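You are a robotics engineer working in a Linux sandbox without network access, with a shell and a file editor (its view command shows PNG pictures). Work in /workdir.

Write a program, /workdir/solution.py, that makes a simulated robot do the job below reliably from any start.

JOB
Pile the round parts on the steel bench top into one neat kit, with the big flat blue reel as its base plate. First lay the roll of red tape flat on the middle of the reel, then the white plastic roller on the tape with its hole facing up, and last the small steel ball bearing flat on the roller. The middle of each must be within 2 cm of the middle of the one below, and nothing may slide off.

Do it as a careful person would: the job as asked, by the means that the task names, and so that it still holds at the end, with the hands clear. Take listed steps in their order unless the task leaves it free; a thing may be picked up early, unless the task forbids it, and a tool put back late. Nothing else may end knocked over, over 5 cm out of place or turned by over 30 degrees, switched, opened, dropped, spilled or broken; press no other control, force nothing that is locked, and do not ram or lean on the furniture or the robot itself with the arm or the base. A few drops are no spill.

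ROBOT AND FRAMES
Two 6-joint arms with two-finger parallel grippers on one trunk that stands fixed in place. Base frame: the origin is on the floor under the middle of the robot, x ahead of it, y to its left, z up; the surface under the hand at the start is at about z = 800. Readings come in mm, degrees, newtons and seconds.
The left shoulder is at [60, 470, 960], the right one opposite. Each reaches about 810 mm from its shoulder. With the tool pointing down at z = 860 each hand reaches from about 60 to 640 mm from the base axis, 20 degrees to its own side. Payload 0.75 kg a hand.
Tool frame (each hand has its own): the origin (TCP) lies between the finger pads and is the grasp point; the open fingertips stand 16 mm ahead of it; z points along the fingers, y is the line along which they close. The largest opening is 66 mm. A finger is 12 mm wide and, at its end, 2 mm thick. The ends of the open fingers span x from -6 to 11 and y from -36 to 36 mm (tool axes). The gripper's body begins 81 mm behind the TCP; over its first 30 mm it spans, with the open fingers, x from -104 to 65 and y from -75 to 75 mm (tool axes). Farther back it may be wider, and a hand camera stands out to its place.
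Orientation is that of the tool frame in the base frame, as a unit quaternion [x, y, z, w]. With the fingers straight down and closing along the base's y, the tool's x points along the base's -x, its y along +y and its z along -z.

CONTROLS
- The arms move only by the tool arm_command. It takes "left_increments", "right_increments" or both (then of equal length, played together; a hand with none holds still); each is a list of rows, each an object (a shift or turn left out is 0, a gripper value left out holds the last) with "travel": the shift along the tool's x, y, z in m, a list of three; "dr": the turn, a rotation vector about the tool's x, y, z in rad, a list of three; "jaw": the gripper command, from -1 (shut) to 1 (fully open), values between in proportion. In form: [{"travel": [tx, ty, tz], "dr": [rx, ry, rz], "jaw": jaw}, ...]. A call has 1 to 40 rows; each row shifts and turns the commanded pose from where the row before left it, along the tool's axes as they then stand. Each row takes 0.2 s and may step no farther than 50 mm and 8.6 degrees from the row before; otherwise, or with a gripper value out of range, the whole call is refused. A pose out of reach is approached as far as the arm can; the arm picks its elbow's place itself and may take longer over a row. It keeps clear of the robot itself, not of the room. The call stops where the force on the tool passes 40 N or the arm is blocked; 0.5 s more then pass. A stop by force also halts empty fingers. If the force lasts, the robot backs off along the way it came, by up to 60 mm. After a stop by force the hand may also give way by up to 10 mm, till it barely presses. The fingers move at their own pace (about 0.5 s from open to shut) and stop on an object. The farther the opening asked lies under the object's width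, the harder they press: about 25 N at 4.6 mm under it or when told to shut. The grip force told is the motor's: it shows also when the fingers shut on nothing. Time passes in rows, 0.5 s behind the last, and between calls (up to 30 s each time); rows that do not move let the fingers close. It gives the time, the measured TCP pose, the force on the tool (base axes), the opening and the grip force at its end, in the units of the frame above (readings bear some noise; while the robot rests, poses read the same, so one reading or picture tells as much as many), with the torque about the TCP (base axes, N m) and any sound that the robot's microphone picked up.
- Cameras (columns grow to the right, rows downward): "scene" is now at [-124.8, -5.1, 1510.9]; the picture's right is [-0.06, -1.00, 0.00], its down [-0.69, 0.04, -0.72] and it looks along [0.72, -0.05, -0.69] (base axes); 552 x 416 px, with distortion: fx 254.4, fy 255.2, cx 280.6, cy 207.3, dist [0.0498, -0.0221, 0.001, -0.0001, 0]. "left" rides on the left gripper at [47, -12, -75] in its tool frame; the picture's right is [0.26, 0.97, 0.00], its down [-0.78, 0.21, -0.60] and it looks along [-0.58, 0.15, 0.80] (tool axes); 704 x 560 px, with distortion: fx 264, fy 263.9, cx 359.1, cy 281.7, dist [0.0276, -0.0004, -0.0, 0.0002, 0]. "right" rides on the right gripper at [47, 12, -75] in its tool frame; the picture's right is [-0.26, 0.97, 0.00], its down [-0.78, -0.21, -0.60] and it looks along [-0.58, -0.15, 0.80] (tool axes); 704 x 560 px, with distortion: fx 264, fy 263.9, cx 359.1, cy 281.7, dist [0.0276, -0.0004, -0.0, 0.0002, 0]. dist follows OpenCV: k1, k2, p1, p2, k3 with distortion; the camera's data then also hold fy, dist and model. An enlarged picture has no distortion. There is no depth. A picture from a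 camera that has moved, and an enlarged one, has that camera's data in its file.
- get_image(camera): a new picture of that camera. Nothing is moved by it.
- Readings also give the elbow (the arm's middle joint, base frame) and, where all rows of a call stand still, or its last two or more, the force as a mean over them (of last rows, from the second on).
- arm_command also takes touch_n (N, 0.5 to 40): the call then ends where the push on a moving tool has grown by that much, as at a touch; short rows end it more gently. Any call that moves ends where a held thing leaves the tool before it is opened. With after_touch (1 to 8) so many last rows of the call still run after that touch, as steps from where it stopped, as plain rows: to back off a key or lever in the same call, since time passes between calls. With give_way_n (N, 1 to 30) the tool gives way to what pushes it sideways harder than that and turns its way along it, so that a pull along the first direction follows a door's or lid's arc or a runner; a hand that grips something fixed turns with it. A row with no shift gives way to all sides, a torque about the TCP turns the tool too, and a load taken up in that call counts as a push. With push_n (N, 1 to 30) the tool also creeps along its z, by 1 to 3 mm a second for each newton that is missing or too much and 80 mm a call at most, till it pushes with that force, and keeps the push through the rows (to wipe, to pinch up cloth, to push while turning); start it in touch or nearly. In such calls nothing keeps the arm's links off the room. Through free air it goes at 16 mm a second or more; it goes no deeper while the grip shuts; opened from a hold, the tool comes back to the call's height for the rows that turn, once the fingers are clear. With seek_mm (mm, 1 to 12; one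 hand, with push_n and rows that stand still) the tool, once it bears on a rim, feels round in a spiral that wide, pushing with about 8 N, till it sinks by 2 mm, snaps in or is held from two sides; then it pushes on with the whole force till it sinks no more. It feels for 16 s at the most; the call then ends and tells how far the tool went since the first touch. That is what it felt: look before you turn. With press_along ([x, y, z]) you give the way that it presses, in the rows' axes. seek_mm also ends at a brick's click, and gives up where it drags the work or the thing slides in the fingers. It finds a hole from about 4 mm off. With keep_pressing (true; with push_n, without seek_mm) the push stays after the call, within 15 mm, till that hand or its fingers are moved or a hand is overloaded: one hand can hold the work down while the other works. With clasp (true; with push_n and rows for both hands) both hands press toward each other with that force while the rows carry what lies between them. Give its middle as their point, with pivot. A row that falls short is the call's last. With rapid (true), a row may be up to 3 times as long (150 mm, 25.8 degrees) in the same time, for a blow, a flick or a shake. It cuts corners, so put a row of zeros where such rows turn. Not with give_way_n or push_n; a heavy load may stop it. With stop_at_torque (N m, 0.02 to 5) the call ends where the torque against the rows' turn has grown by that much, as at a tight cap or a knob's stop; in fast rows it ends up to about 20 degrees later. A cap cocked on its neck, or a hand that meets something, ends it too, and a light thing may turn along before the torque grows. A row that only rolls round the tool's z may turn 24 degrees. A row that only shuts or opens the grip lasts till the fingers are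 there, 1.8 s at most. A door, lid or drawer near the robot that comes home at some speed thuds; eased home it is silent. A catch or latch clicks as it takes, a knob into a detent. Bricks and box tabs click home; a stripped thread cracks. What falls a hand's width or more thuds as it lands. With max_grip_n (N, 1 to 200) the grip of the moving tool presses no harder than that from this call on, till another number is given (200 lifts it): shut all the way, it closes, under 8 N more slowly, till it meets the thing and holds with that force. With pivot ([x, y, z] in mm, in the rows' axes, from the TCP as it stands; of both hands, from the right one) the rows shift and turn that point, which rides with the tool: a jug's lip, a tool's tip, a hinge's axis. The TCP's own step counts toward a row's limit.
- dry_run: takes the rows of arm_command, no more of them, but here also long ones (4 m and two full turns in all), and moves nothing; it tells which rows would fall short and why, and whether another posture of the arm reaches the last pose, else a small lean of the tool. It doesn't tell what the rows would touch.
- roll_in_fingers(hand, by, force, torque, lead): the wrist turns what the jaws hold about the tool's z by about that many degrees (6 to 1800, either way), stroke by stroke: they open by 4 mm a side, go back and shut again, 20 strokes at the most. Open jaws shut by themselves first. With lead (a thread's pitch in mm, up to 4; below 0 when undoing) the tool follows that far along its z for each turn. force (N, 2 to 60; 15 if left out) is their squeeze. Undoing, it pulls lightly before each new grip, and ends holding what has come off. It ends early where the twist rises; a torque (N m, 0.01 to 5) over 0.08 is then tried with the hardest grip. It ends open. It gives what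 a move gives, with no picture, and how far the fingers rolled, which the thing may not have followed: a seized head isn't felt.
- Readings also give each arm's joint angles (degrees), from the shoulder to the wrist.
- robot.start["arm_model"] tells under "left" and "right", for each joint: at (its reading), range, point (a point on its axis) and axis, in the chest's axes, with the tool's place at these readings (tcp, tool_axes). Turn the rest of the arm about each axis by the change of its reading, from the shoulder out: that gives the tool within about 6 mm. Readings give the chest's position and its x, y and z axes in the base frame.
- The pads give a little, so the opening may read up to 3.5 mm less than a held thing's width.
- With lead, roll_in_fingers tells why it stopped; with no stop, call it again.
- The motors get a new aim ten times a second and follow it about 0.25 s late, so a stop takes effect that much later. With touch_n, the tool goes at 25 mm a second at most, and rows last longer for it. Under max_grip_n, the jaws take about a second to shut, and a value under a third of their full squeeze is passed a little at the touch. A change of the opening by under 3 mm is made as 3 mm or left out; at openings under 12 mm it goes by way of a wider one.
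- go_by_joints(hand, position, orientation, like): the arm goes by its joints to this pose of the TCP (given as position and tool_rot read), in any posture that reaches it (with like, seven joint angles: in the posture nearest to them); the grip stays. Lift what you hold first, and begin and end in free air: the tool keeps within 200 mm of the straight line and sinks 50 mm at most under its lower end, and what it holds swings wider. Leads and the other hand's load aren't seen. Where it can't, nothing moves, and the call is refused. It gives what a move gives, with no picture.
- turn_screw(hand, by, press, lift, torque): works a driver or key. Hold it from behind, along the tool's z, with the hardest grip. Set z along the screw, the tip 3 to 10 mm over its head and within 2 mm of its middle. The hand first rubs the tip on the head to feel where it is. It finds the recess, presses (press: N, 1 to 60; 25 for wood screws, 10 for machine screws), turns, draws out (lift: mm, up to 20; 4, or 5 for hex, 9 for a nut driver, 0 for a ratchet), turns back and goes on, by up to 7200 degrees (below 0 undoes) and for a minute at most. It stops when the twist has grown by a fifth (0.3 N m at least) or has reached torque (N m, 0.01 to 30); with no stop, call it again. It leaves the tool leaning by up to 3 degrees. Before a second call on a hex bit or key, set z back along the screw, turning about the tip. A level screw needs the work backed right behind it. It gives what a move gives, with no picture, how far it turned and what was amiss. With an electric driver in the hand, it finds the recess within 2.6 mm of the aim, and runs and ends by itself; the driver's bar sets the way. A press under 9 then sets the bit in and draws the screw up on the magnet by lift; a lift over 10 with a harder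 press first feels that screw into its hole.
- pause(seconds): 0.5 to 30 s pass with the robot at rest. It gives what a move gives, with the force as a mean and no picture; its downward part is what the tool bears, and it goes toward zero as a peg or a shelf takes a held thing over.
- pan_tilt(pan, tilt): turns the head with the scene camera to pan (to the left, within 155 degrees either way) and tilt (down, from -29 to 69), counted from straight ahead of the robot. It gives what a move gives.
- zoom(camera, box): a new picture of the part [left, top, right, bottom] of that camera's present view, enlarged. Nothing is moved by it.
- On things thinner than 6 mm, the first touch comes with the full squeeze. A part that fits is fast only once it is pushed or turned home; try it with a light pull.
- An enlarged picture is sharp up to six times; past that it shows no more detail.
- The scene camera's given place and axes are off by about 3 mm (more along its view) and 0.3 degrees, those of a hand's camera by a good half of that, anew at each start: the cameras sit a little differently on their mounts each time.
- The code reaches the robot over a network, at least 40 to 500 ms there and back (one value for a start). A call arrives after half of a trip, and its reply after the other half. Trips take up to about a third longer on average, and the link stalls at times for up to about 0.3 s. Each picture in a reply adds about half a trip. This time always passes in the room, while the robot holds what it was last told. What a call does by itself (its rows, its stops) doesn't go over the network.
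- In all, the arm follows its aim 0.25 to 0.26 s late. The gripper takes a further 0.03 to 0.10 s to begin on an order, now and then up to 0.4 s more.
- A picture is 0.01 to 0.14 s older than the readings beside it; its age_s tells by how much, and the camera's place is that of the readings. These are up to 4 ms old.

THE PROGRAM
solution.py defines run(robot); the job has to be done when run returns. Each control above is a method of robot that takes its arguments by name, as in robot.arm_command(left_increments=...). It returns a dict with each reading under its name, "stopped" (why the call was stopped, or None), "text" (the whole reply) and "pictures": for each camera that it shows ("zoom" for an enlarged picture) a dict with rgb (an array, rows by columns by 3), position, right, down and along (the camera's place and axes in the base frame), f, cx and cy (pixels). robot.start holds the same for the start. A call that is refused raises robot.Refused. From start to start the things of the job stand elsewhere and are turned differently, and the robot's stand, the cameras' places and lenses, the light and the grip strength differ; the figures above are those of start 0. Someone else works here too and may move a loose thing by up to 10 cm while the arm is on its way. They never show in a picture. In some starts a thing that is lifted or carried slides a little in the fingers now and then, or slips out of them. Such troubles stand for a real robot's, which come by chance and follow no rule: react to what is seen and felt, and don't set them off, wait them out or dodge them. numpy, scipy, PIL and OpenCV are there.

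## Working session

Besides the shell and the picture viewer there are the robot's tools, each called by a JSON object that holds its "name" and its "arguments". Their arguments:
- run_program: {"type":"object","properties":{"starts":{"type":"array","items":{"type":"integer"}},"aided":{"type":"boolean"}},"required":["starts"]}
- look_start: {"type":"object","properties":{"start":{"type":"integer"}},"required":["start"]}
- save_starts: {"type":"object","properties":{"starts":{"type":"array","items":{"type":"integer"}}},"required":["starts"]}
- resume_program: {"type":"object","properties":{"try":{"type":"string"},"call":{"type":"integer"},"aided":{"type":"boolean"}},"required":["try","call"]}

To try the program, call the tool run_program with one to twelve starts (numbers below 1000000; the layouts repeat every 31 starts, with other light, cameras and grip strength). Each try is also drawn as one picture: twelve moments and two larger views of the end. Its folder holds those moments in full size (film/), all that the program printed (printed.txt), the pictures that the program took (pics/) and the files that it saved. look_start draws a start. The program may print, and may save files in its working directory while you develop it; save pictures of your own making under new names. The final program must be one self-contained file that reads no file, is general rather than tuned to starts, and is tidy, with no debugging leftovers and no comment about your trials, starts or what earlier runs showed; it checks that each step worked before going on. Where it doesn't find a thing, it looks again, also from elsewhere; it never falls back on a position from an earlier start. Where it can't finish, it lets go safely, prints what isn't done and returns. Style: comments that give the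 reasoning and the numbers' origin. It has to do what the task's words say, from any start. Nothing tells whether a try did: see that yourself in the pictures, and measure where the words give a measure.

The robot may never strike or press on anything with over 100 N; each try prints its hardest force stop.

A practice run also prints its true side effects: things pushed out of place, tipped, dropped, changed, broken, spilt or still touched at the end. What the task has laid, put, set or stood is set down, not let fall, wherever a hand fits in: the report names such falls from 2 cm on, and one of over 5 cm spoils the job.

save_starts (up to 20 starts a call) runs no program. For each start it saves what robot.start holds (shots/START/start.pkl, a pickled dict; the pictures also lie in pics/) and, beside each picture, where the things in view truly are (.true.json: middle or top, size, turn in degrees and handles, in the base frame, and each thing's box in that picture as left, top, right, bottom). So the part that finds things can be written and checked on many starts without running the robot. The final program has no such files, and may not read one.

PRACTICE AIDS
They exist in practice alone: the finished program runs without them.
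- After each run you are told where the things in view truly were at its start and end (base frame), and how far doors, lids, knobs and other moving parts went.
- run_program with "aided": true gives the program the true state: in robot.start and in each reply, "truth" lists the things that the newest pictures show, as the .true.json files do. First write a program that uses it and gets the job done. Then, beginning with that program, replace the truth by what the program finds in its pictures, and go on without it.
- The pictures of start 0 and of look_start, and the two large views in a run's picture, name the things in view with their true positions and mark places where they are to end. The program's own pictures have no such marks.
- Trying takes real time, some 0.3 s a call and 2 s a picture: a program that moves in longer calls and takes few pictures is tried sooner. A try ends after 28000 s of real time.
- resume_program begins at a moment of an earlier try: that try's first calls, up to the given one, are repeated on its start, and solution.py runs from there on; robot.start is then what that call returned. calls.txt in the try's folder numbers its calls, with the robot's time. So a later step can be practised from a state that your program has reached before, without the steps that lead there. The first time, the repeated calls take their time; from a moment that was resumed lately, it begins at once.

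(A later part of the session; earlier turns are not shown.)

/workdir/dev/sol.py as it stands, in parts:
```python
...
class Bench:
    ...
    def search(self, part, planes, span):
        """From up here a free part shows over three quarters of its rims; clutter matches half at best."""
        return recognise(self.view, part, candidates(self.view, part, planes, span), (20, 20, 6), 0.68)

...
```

```bash
cd /workdir && cat > /tmp/slips.py <<'E'
import glob,re,collections
tab=collections.defaultdict(lambda:[0,0])
for d in sorted(glob.glob('runs/0[12]*')):
    try: L=open(d+'/log.txt').read().splitlines()
    except Exception: continue
    plan=None; shut=None
    for l in L:
        m=re.match(r'\[(\d+) t\d+\] (.*)',l)
        if not m: continue
        n,t=int(m[1]),m[2]
        if t.startswith('PLAN'):
            p=t.split(); plan=(p[1],p[2],int(p[6]),int(p[8])); shut=None
        if t.startswith('jaw 0 ') and plan:
            shut=n; w=t.split()[2]; tab[plan[1],plan[2]][0]+=1
        if t.startswith('!!') and 'left the tool' in t and plan:
            tab[plan[1],plan[2]][1]+=1
            print(d[5:],plan,'w',w,'call+',n-shut,re.search(r'row \d+',t)[0])
for k in sorted(tab): print(k,tab[k])
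E
python3 /tmp/slips.py
```

```text
Traceback (most recent call last):
  File "/tmp/slips.py", line 12, in <module>
    p=t.split(); plan=(p[1],p[2],int(p[6]),int(p[8])); shut=None
                                 ~~~^^^^^^
ValueError: invalid literal for int() with base 10: ']'
```

```bash
cd /workdir && sed -i "s|p=t.split(); plan=(p\[1\],p\[2\],int(p\[6\]),int(p\[8\])); shut=None|mm=re.match(r'PLAN (\\\\w+) (\\\\w+) cost \\\\S+ tilt (\\\\d+) yaws (\\\\S+)',t); plan=(mm[1],mm[2],int(mm[3]),mm[4]) if mm else None; shut=None|" /tmp/slips.py && python3 /tmp/slips.py
```

```text
(no output)
```

```bash
cd /workdir && cat > /tmp/slips.py <<'E'
import glob,re,collections
tab=collections.defaultdict(lambda:[0,0])
for d in sorted(glob.glob('runs/0[12]*')):
    try: L=open(d+'/log.txt').read().splitlines()
    except Exception: continue
    plan=None; shut=None
    for l in L:
        m=re.match(r'\[(\d+) t\d+\] (.*)',l)
        if not m: continue
        n,t=int(m[1]),m[2]
        if t.startswith('PLAN'):
            mm=re.match(r'PLAN (\w+) (\w+) .*tilt (\d+) yaws? (\S+)',t)
            plan=(mm[1],mm[2],int(mm[3]),mm[4]) if mm else None; shut=None
        if t.startswith('jaw 0 ') and plan:
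            shut=n; w=t.split()[2]; tab[plan[1],plan[2]][0]+=1
        if t.startswith('!!') and 'left the tool' in t and plan and shut:
            tab[plan[1],plan[2]][1]+=1
            print(d[5:],plan,'w',w,'call+',n-shut,re.search(r'row \d+',t)[0])
for k in sorted(tab): print(k,tab[k])
E
python3 /tmp/slips.py
```

```text
(no output)
```

```bash
cd /workdir && grep -n "PLAN" runs/021_start139/log.txt | head -3 | cut -c1-200; grep -n "jaw 0" runs/021_start139/log.txt | head -2;  grep PLAN runs/011_start0/log.txt | head -2
```

```text
6:[7 t5] PLAN right tape cost 24.7 tilt 46 yaws -40 0 reel [620.4 -28.7 812. ]
41:[38 t52] PLAN left roller cost 20.1 tilt 22 yaws 0 0 None [380. 120. 800.]
68:[60 t86] PLAN left roller cost 20.1 tilt 22 yaws 0 0 None [410. 120. 800.]
19:[17 t26]   jaw 0 60.1 [ 533.2 -219.5  820.5]
54:[48 t72]   jaw 0 58.7 [613.5 257.3 826.4]
[7 t5] PLAN right tape cost 10.2 tilt 22 yaws 0 0 None [380. -90. 800.]
[36 t53] PLAN left tape cost 3.2 tilt 42 yaws 0 0 reel [595.   44.7 812. ]
```

```bash
cd /workdir && sed -i 's/n,t=int(m\[1\]),m\[2\]/n,t=int(m[1]),m[2].strip()/' /tmp/slips.py && python3 /tmp/slips.py
```

```text
012_start13 ('right', 'tape', 46, '-25') w 58.9 call+ 5 row 7
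012_start16 ('left', 'tape', 28, '0') w 59.8 call+ 2 row 7
012_start19 ('right', 'bearing', 38, '-60') w 38.9 call+ 1 row 5
012_start20 ('left', 'roller', 22, '0') w 58.5 call+ 2 row 10
012_start21 ('right', 'roller', 42, '0') w 58.9 call+ 1 row 5
017_start112 ('right', 'roller', 34, '60') w 59.2 call+ 2 row 12
018_start29 ('right', 'tape', 46, '-25') w 60.7 call+ 2 row 13
018_start3 ('left', 'roller', 38, '-25') w 58.9 call+ 2 row 6
019_start121 ('left', 'roller', 22, '0') w 58.5 call+ 4 row 5
019_start121 ('left', 'bearing', 34, '0') w 39.0 call+ 1 row 5
021_start139 ('left', 'roller', 22, '0') w 58.7 call+ 2 row 6
021_start139 ('left', 'roller', 22, '0') w 59.1 call+ 2 row 8
021_start139 ('right', 'bearing', 46, '-60') w 38.9 call+ 1 row 4
021_start139 ('right', 'bearing', 46, '-60') w 38.9 call+ 1 row 5
021_start141 ('right', 'tape', 34, '0') w 59.7 call+ 2 row 1
021_start141 ('right', 'bearing', 28, '0') w 38.9 call+ 1 row 5
021_start142 ('right', 'bearing', 38, '-60') w 38.7 call+ 1 row 5
021_start143 ('right', 'bearing', 34, '-60') w 38.9 call+ 2 row 6
021_start146 ('right', 'tape', 34, '-25') w 60.7 call+ 2 row 8
('bearing', 15) [2, 0]
('bearing', 22) [28, 0]
('bearing', 28) [7, 1]
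('bearing', 34) [14, 2]
('bearing', 38) [7, 2]
('bearing', 42) [6, 0]
('bearing', 46) [6, 2]
('roller', 22) [28, 4]
('roller', 28) [8, 0]
('roller', 34) [7, 1]
('roller', 38) [15, 1]
('roller', 42) [7, 1]
('roller', 46) [8, 0]
('tape', 22) [21, 0]
('tape', 28) [11, 1]
('tape', 34) [15, 2]
('tape', 38) [3, 0]
('tape', 42) [8, 0]
('tape', 46) [12, 2]
```

```bash
cd /workdir && cat > /tmp/slips2.py <<'E'
import glob,re,collections
for d in sorted(glob.glob('runs/0[12]*')):
    try: L=open(d+'/log.txt').read().splitlines()
    except Exception: continue
    plan=None; out=[]
    for l in L:
        m=re.match(r'\[(\d+) t\d+\] (.*)',l)
        if not m: continue
        n,t=int(m[1]),m[2].strip()
        if t.startswith('PLAN'):
            mm=re.match(r'PLAN (\w+) (\w+) .*tilt (\d+) yaws? (\S+)',t)
            plan=f'{mm[2][0]}{mm[3]}/{mm[4]}' if mm else None
        if t.startswith('jaw 0 ') and plan: out.append(plan)
        if t.startswith('!!') and 'left the tool' in t and out: out[-1]+='*'
    print(d[5:],' '.join(out))
E
python3 /tmp/slips2.py | grep -E "b[0-9]+/-?(60|40)|\*"; ls runs/021_start139/pics | head -60 | tr '\n' ' '
```

```text
012_start13 t42/-25 t46/-25* t46/12 r34/0 b28/12
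012_start15 t46/40 r22/0 r46/0 b46/-60
012_start16 t22/0 t28/0* t42/40 r28/0 b22/0 b34/0
012_start18 t34/-25 r22/0 b34/40
012_start19 t34/-40 r22/0 r38/60 b38/-60* b38/-60
012_start20 t34/-12 r22/0* r22/0 b22/0
012_start21 t22/-12 r42/0* r42/0 b22/-12
012_start22 t34/25 r46/0 b34/-40
013_start27 t22/0 r28/40 b22/-40
014_start25 t28/0 r22/0 b42/-60
015_start25 t46/0 r22/0 b42/40
017_start112 t34/-40 r22/0 r34/60* r38/0 b34/-60
018_start29 t46/-25* t22/-12 r38/-60 b28/-25
018_start3 t42/60 r38/-25* r38/-25 b38/-40
019_start115 t34/-40 r46/0 b34/40
019_start118 t42/-25 r22/0 b42/-40
019_start119 t38/-40 r38/0 b38/-60
019_start121 t46/-60 r22/0* r28/0 b34/0* b34/0
020_start127 t28/-60 r38/-25 b34/-40
020_start128 t46/-40 r46/0 b42/-60
020_start134 t42/-60 r22/0 r46/0 b42/40
021_start125 t28/0 r38/0 b34/-60
021_start139 t46/-40 r22/0* r22/0* r22/0 r46/-25 b46/-60* b46/-60* b46/-60
021_start141 t34/0* t34/0 r46/-40 b28/0* b28/0
021_start142 t38/-25 r22/25 b38/-60* b22/0 b22/0
021_start143 t34/-40 r22/0 r34/0 b34/-60* b38/-60
021_start146 t34/-25* t42/-40 r22/0 r38/40 b34/40
000_left.json 000_left.png 000_right.json 000_right.png 000_scene.json 000_scene.png 005_scene.json 005_scene.png 006_zoom.json 006_zoom.png 007_zoom.json 007_zoom.png 008_zoom.json 008_zoom.png 014_right.json 014_right.png 016_right.json 016_right.png 018_right.json 018_right.png 025_right.json 025_right.png 027_right.json 027_right.png 043_scene.json 043_scene.png 044_zoom.json 044_zoom.png 045_zoom.json 045_zoom.png 046_zoom.json 046_zoom.png 051_left.json 051_left.png 054_left.json 054_left.png 056_left.json 056_left.png 070_scene.json 070_scene.png 071_zoom.json 071_zoom.png 072_zoom.json 072_zoom.png 073_zoom.json 073_zoom.png 078_left.json 078_left.png 081_left.json 081_left.png 083_left.json 083_left.png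 097_scene.json 097_scene.png 098_zoom.json 098_zoom.png 099_zoom.json 099_zoom.png 100_zoom.json 100_zoom.png 
```

```bash
cd /workdir && cp solution.py /tmp/final_022.py && md5sum solution.py && cat > solution.py <<'E'
import numpy as np, cv2
from scipy.spatial.transform import Rotation
def run(robot):
    r = robot.start
    R = Rotation.from_quat(r['right_tool_rot']).as_matrix()
    def shot(name):
        p = robot.zoom(camera='right', box=[230, 170, 530, 410])['pictures']['zoom']
        cv2.imwrite(name + '.png', p['rgb'][..., ::-1])
    print(r['right_position'], r['right_grip_width'], r['right_grasp_force'])
    shot('d0')
    for i in range(1, 8):
        r = robot.arm_command(right_increments=[{'travel': (np.array([0, 0, .004]) @ R).tolist()}] * 2)
        print(r['right_position'], r['right_grip_width'], r['right_grasp_force'], r['stopped'])
        shot(f'd{i}')
E
sed -n 153,157p runs/021_start139/calls.txt
```

```text
c7abafac20ae875b60d39c49933eab02  solution.py
153 232.7 s get_image
154 234.3 s arm_command
155 235.6 s arm_command
156 237.8 s arm_command
157 239.1 s arm_command
```

{"name": "resume_program", "arguments": {"try": "021_start139", "call": 155}}

```text
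start 139: the program ran to its end; ended at 247 s after 15 calls; force stops 0; side effects: none; picture: runs/023_start139/film.png
truly, at the start (base frame, mm): insulating tape middle [544.0, -239.0, 809.0], turned 142.0 degrees; component reel middle [614.0, -31.0, 806.0], turned -156.0 degrees; idler roller middle [613.0, 263.0, 815.0], turned -39.0 degrees; ball bearing middle [454.0, -183.0, 806.0], turned 149.0 degrees
truly, at the end (base frame, mm): insulating tape middle [615.0, -33.0, 821.0], turned -164.0 degrees; component reel middle [614.0, -31.0, 806.0], turned -156.0 degrees; idler roller middle [617.0, -32.0, 846.0], turned -54.0 degrees; ball bearing middle [453.0, -183.0, 806.0], turned 147.0 degrees; bars drawer middle [479.0, -300.0, 633.0], slid to 0.0 (shut 0.0, open 363.0); solder bar middle [373.0, -209.0, 612.0], turned -87.0 degrees; open paste jar middle [535.0, 480.0, 833.0], turned -90.0 degrees; solder bar middle [371.0, -390.0, 612.0], turned -88.0 degrees; solder paste jar middle [525.0, 720.0, 836.0], turned -80.0 degrees; viscometer power switch middle [646.0, 480.0, 846.0], turned to 0.0 degrees (shut 0.0, open 90.0); paste spatula middle [370.0, 595.0, 613.0], turned -96.0 degrees; spatulas drawer middle [479.0, 600.0, 633.0], slid to 0.0 (shut 0.0, open 363.0); solder paste jar middle [495.0, 840.0, 836.0], turned -105.0 degrees; viscometer spindle middle [740.0, 480.0, 1047.0], turned to 0.0 degrees (shut 0.0, open 360.0)
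truly, parts that move: viscometer power switch turns from 0 (shut) to 90 (open) degrees: 0 at the start, 0 to 0 on the way, 0 at the end; spatulas drawer slides from 0 (shut) to 363 (open) mm: 0 at the start, 0 to 0 on the way, 0 at the end; viscometer spindle turns from 0 (shut) to 360 (open) degrees: 0 at the start, 0 to 0 on the way, 0 at the end; bars drawer slides from 0 (shut) to 363 (open) mm: 0 at the start, 0 to 0 on the way, 0 at the end; tension gauge power switch turns from 0 (shut) to 90 (open) degrees: 0 at the start, 0 to 0 on the way, 0 at the end; viscometer head slides from 0 (shut) to 56 (open) mm: 0 at the start, 0 to 0 on the way, 0 at the end
[446.7, -163.1, 821.8] 38.9 30.9
[446.9, -163.2, 822.1] 38.9 31.3 None
[445.5, -165.0, 822.5] 38.9 31.0 None
[445.4, -165.0, 830.4] 38.9 30.8 None
[445.5, -165.0, 838.9] 0.0 23.1 stopped in row 2 (right hand): the held thing left the tool; the commanded pose is now the measured one
[444.6, -165.8, 838.8] 0.0 23.8 None
[443.6, -167.6, 843.1] 0.0 23.5 None
[443.2, -167.8, 850.5] 0.0 23.2 None
```

```bash
cd /workdir && cp /tmp/final_022.py solution.py && md5sum solution.py && ls runs/023_start139 && python3 - <<'E'
import cv2, numpy as np
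ims=[cv2.resize(cv2.imread(f'/workdir/runs/023_start139/d{i}.png'),(528,420)) for i in range(6)]
cv2.imwrite('/tmp/diag139.png', np.vstack([np.hstack(ims[:3]),np.hstack(ims[3:])]))
E
```

```text
c7abafac20ae875b60d39c49933eab02  solution.py
calls.txt
d0.png
d1.png
d2.png
d3.png
d4.png
d5.png
d6.png
d7.png
film
film.png
pics
printed.txt
solution.py
```

View /tmp/diag139.png

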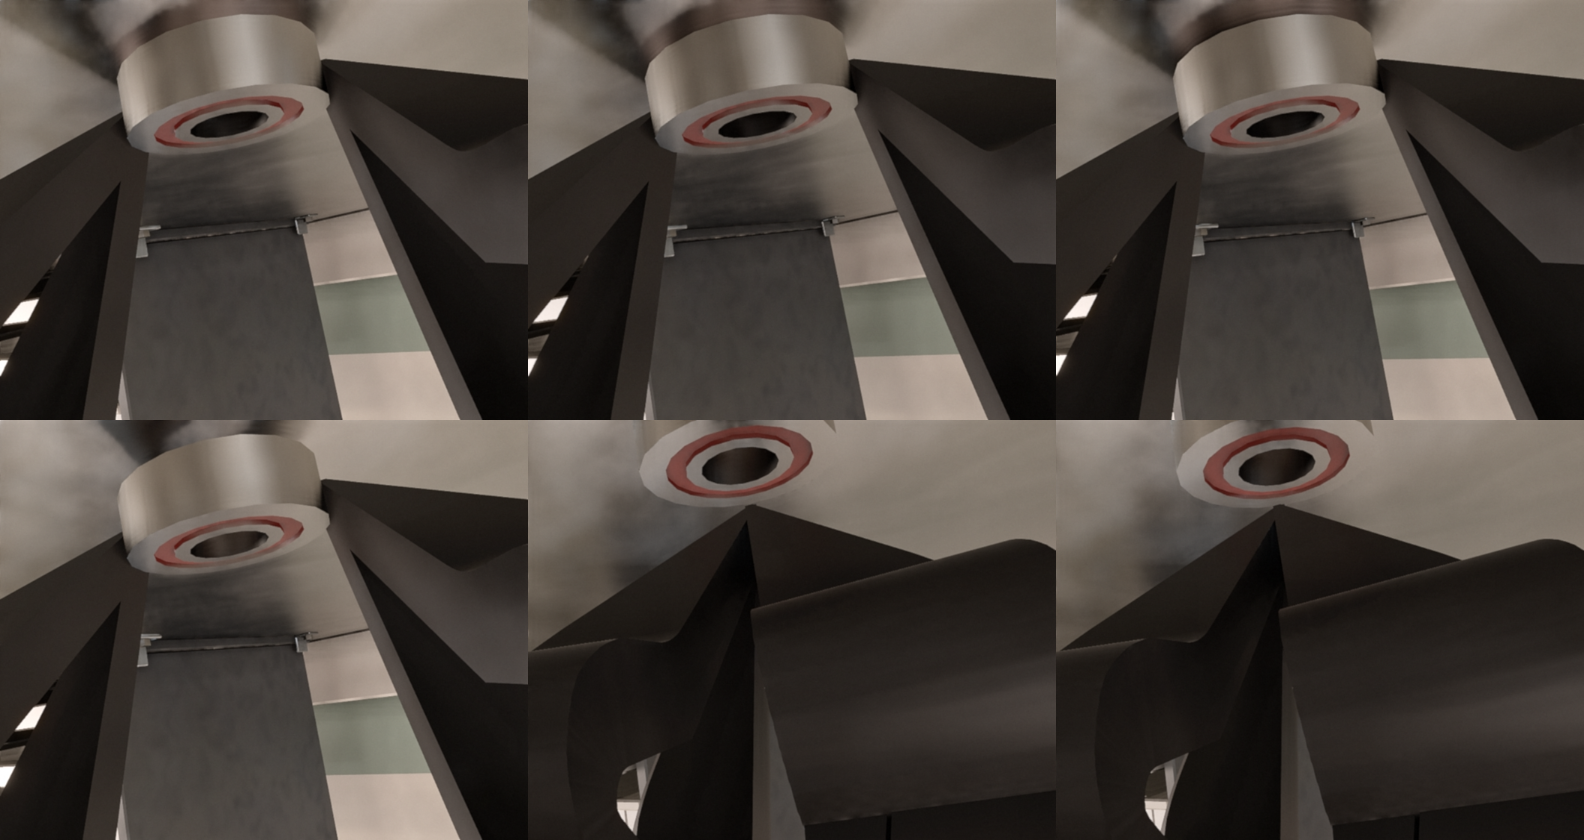

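```bash
cd /workdir && cat > solution.py <<'E'
import numpy as np, cv2
from scipy.spatial.transform import Rotation
def run(robot):
    r = robot.start
    R = Rotation.from_quat(r['right_tool_rot']).as_matrix()
    ahead = np.cross(R[:, 1], [0, 0, 1.]); ahead /= np.linalg.norm(ahead)
    def shot(name):
        p = robot.zoom(camera='right', box=[230, 150, 530, 390])['pictures']['zoom']
        cv2.imwrite(name + '.png', p['rgb'][..., ::-1])
    print(r['right_position'])
    r = robot.arm_command(right_increments=[{'travel': ((0.002 * ahead - [0, 0, .0008]) @ R).tolist()}] * 3)
    r = robot.arm_command(right_increments=[{'jaw': -1}])
    print(r['right_position'], r['right_grip_width'], r['right_grasp_force'])
    shot('d0')
    for i in range(1, 8):
        r = robot.arm_command(right_increments=[{'travel': (np.array([0, 0, .004]) @ R).tolist()}] * 2)
        print(r['right_position'], r['right_grip_width'], r['right_grasp_force'], r['stopped'])
        shot(f'd{i}')
E
```

```text
(no output)
```

{"name": "resume_program", "arguments": {"try": "021_start139", "call": 154}}

```text
start 139: the program ran to its end; ended at 247 s after 17 calls; force stops 0; side effects: none; picture: runs/024_start139/film.png
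truly, at the start (base frame, mm): insulating tape middle [544.0, -239.0, 809.0], turned 142.0 degrees; component reel middle [614.0, -31.0, 806.0], turned -156.0 degrees; idler roller middle [613.0, 263.0, 815.0], turned -39.0 degrees; ball bearing middle [454.0, -183.0, 806.0], turned 149.0 degrees
truly, at the end (base frame, mm): insulating tape middle [615.0, -33.0, 821.0], turned -164.0 degrees; component reel middle [614.0, -31.0, 806.0], turned -156.0 degrees; idler roller middle [617.0, -32.0, 846.0], turned -54.0 degrees; ball bearing middle [451.0, -184.0, 806.0], turned 148.0 degrees; bars drawer middle [479.0, -300.0, 633.0], slid to 0.0 (shut 0.0, open 363.0); solder bar middle [373.0, -209.0, 612.0], turned -87.0 degrees; open paste jar middle [535.0, 480.0, 833.0], turned -90.0 degrees; solder bar middle [371.0, -390.0, 612.0], turned -88.0 degrees; solder paste jar middle [525.0, 720.0, 836.0], turned -80.0 degrees; viscometer power switch middle [646.0, 480.0, 846.0], turned to 0.0 degrees (shut 0.0, open 90.0); paste spatula middle [370.0, 595.0, 613.0], turned -96.0 degrees; spatulas drawer middle [479.0, 600.0, 633.0], slid to 0.0 (shut 0.0, open 363.0); solder paste jar middle [495.0, 840.0, 836.0], turned -105.0 degrees; viscometer spindle middle [740.0, 480.0, 1047.0], turned to 0.0 degrees (shut 0.0, open 360.0)
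truly, parts that move: viscometer power switch turns from 0 (shut) to 90 (open) degrees: 0 at the start, 0 to 0 on the way, 0 at the end; spatulas drawer slides from 0 (shut) to 363 (open) mm: 0 at the start, 0 to 0 on the way, 0 at the end; viscometer spindle turns from 0 (shut) to 360 (open) degrees: 0 at the start, 0 to 0 on the way, 0 at the end; bars drawer slides from 0 (shut) to 363 (open) mm: 0 at the start, 0 to 0 on the way, 0 at the end; tension gauge power switch turns from 0 (shut) to 90 (open) degrees: 0 at the start, 0 to 0 on the way, 0 at the end; viscometer head slides from 0 (shut) to 56 (open) mm: 0 at the start, 0 to 0 on the way, 0 at the end
[445.9, -162.8, 821.6]
[452.6, -166.0, 819.4] 38.6 30.7
[452.2, -167.2, 819.5] 38.6 30.9 None
[450.8, -167.4, 819.7] 38.6 30.7 None
[450.1, -167.7, 826.5] 38.6 30.4 None
[450.5, -167.8, 835.4] 25.7 0.1 None
[450.5, -168.0, 835.4] 0.0 24.2 stopped in row 1 (right hand): the held thing left the tool; the commanded pose is now the measured one
[449.5, -169.3, 835.0] 0.0 24.4 None
[448.5, -170.2, 838.8] 0.0 23.6 None
```

```bash
cd /workdir && cp /tmp/final_022.py solution.py && md5sum solution.py
```

```text
c7abafac20ae875b60d39c49933eab02  solution.py
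```

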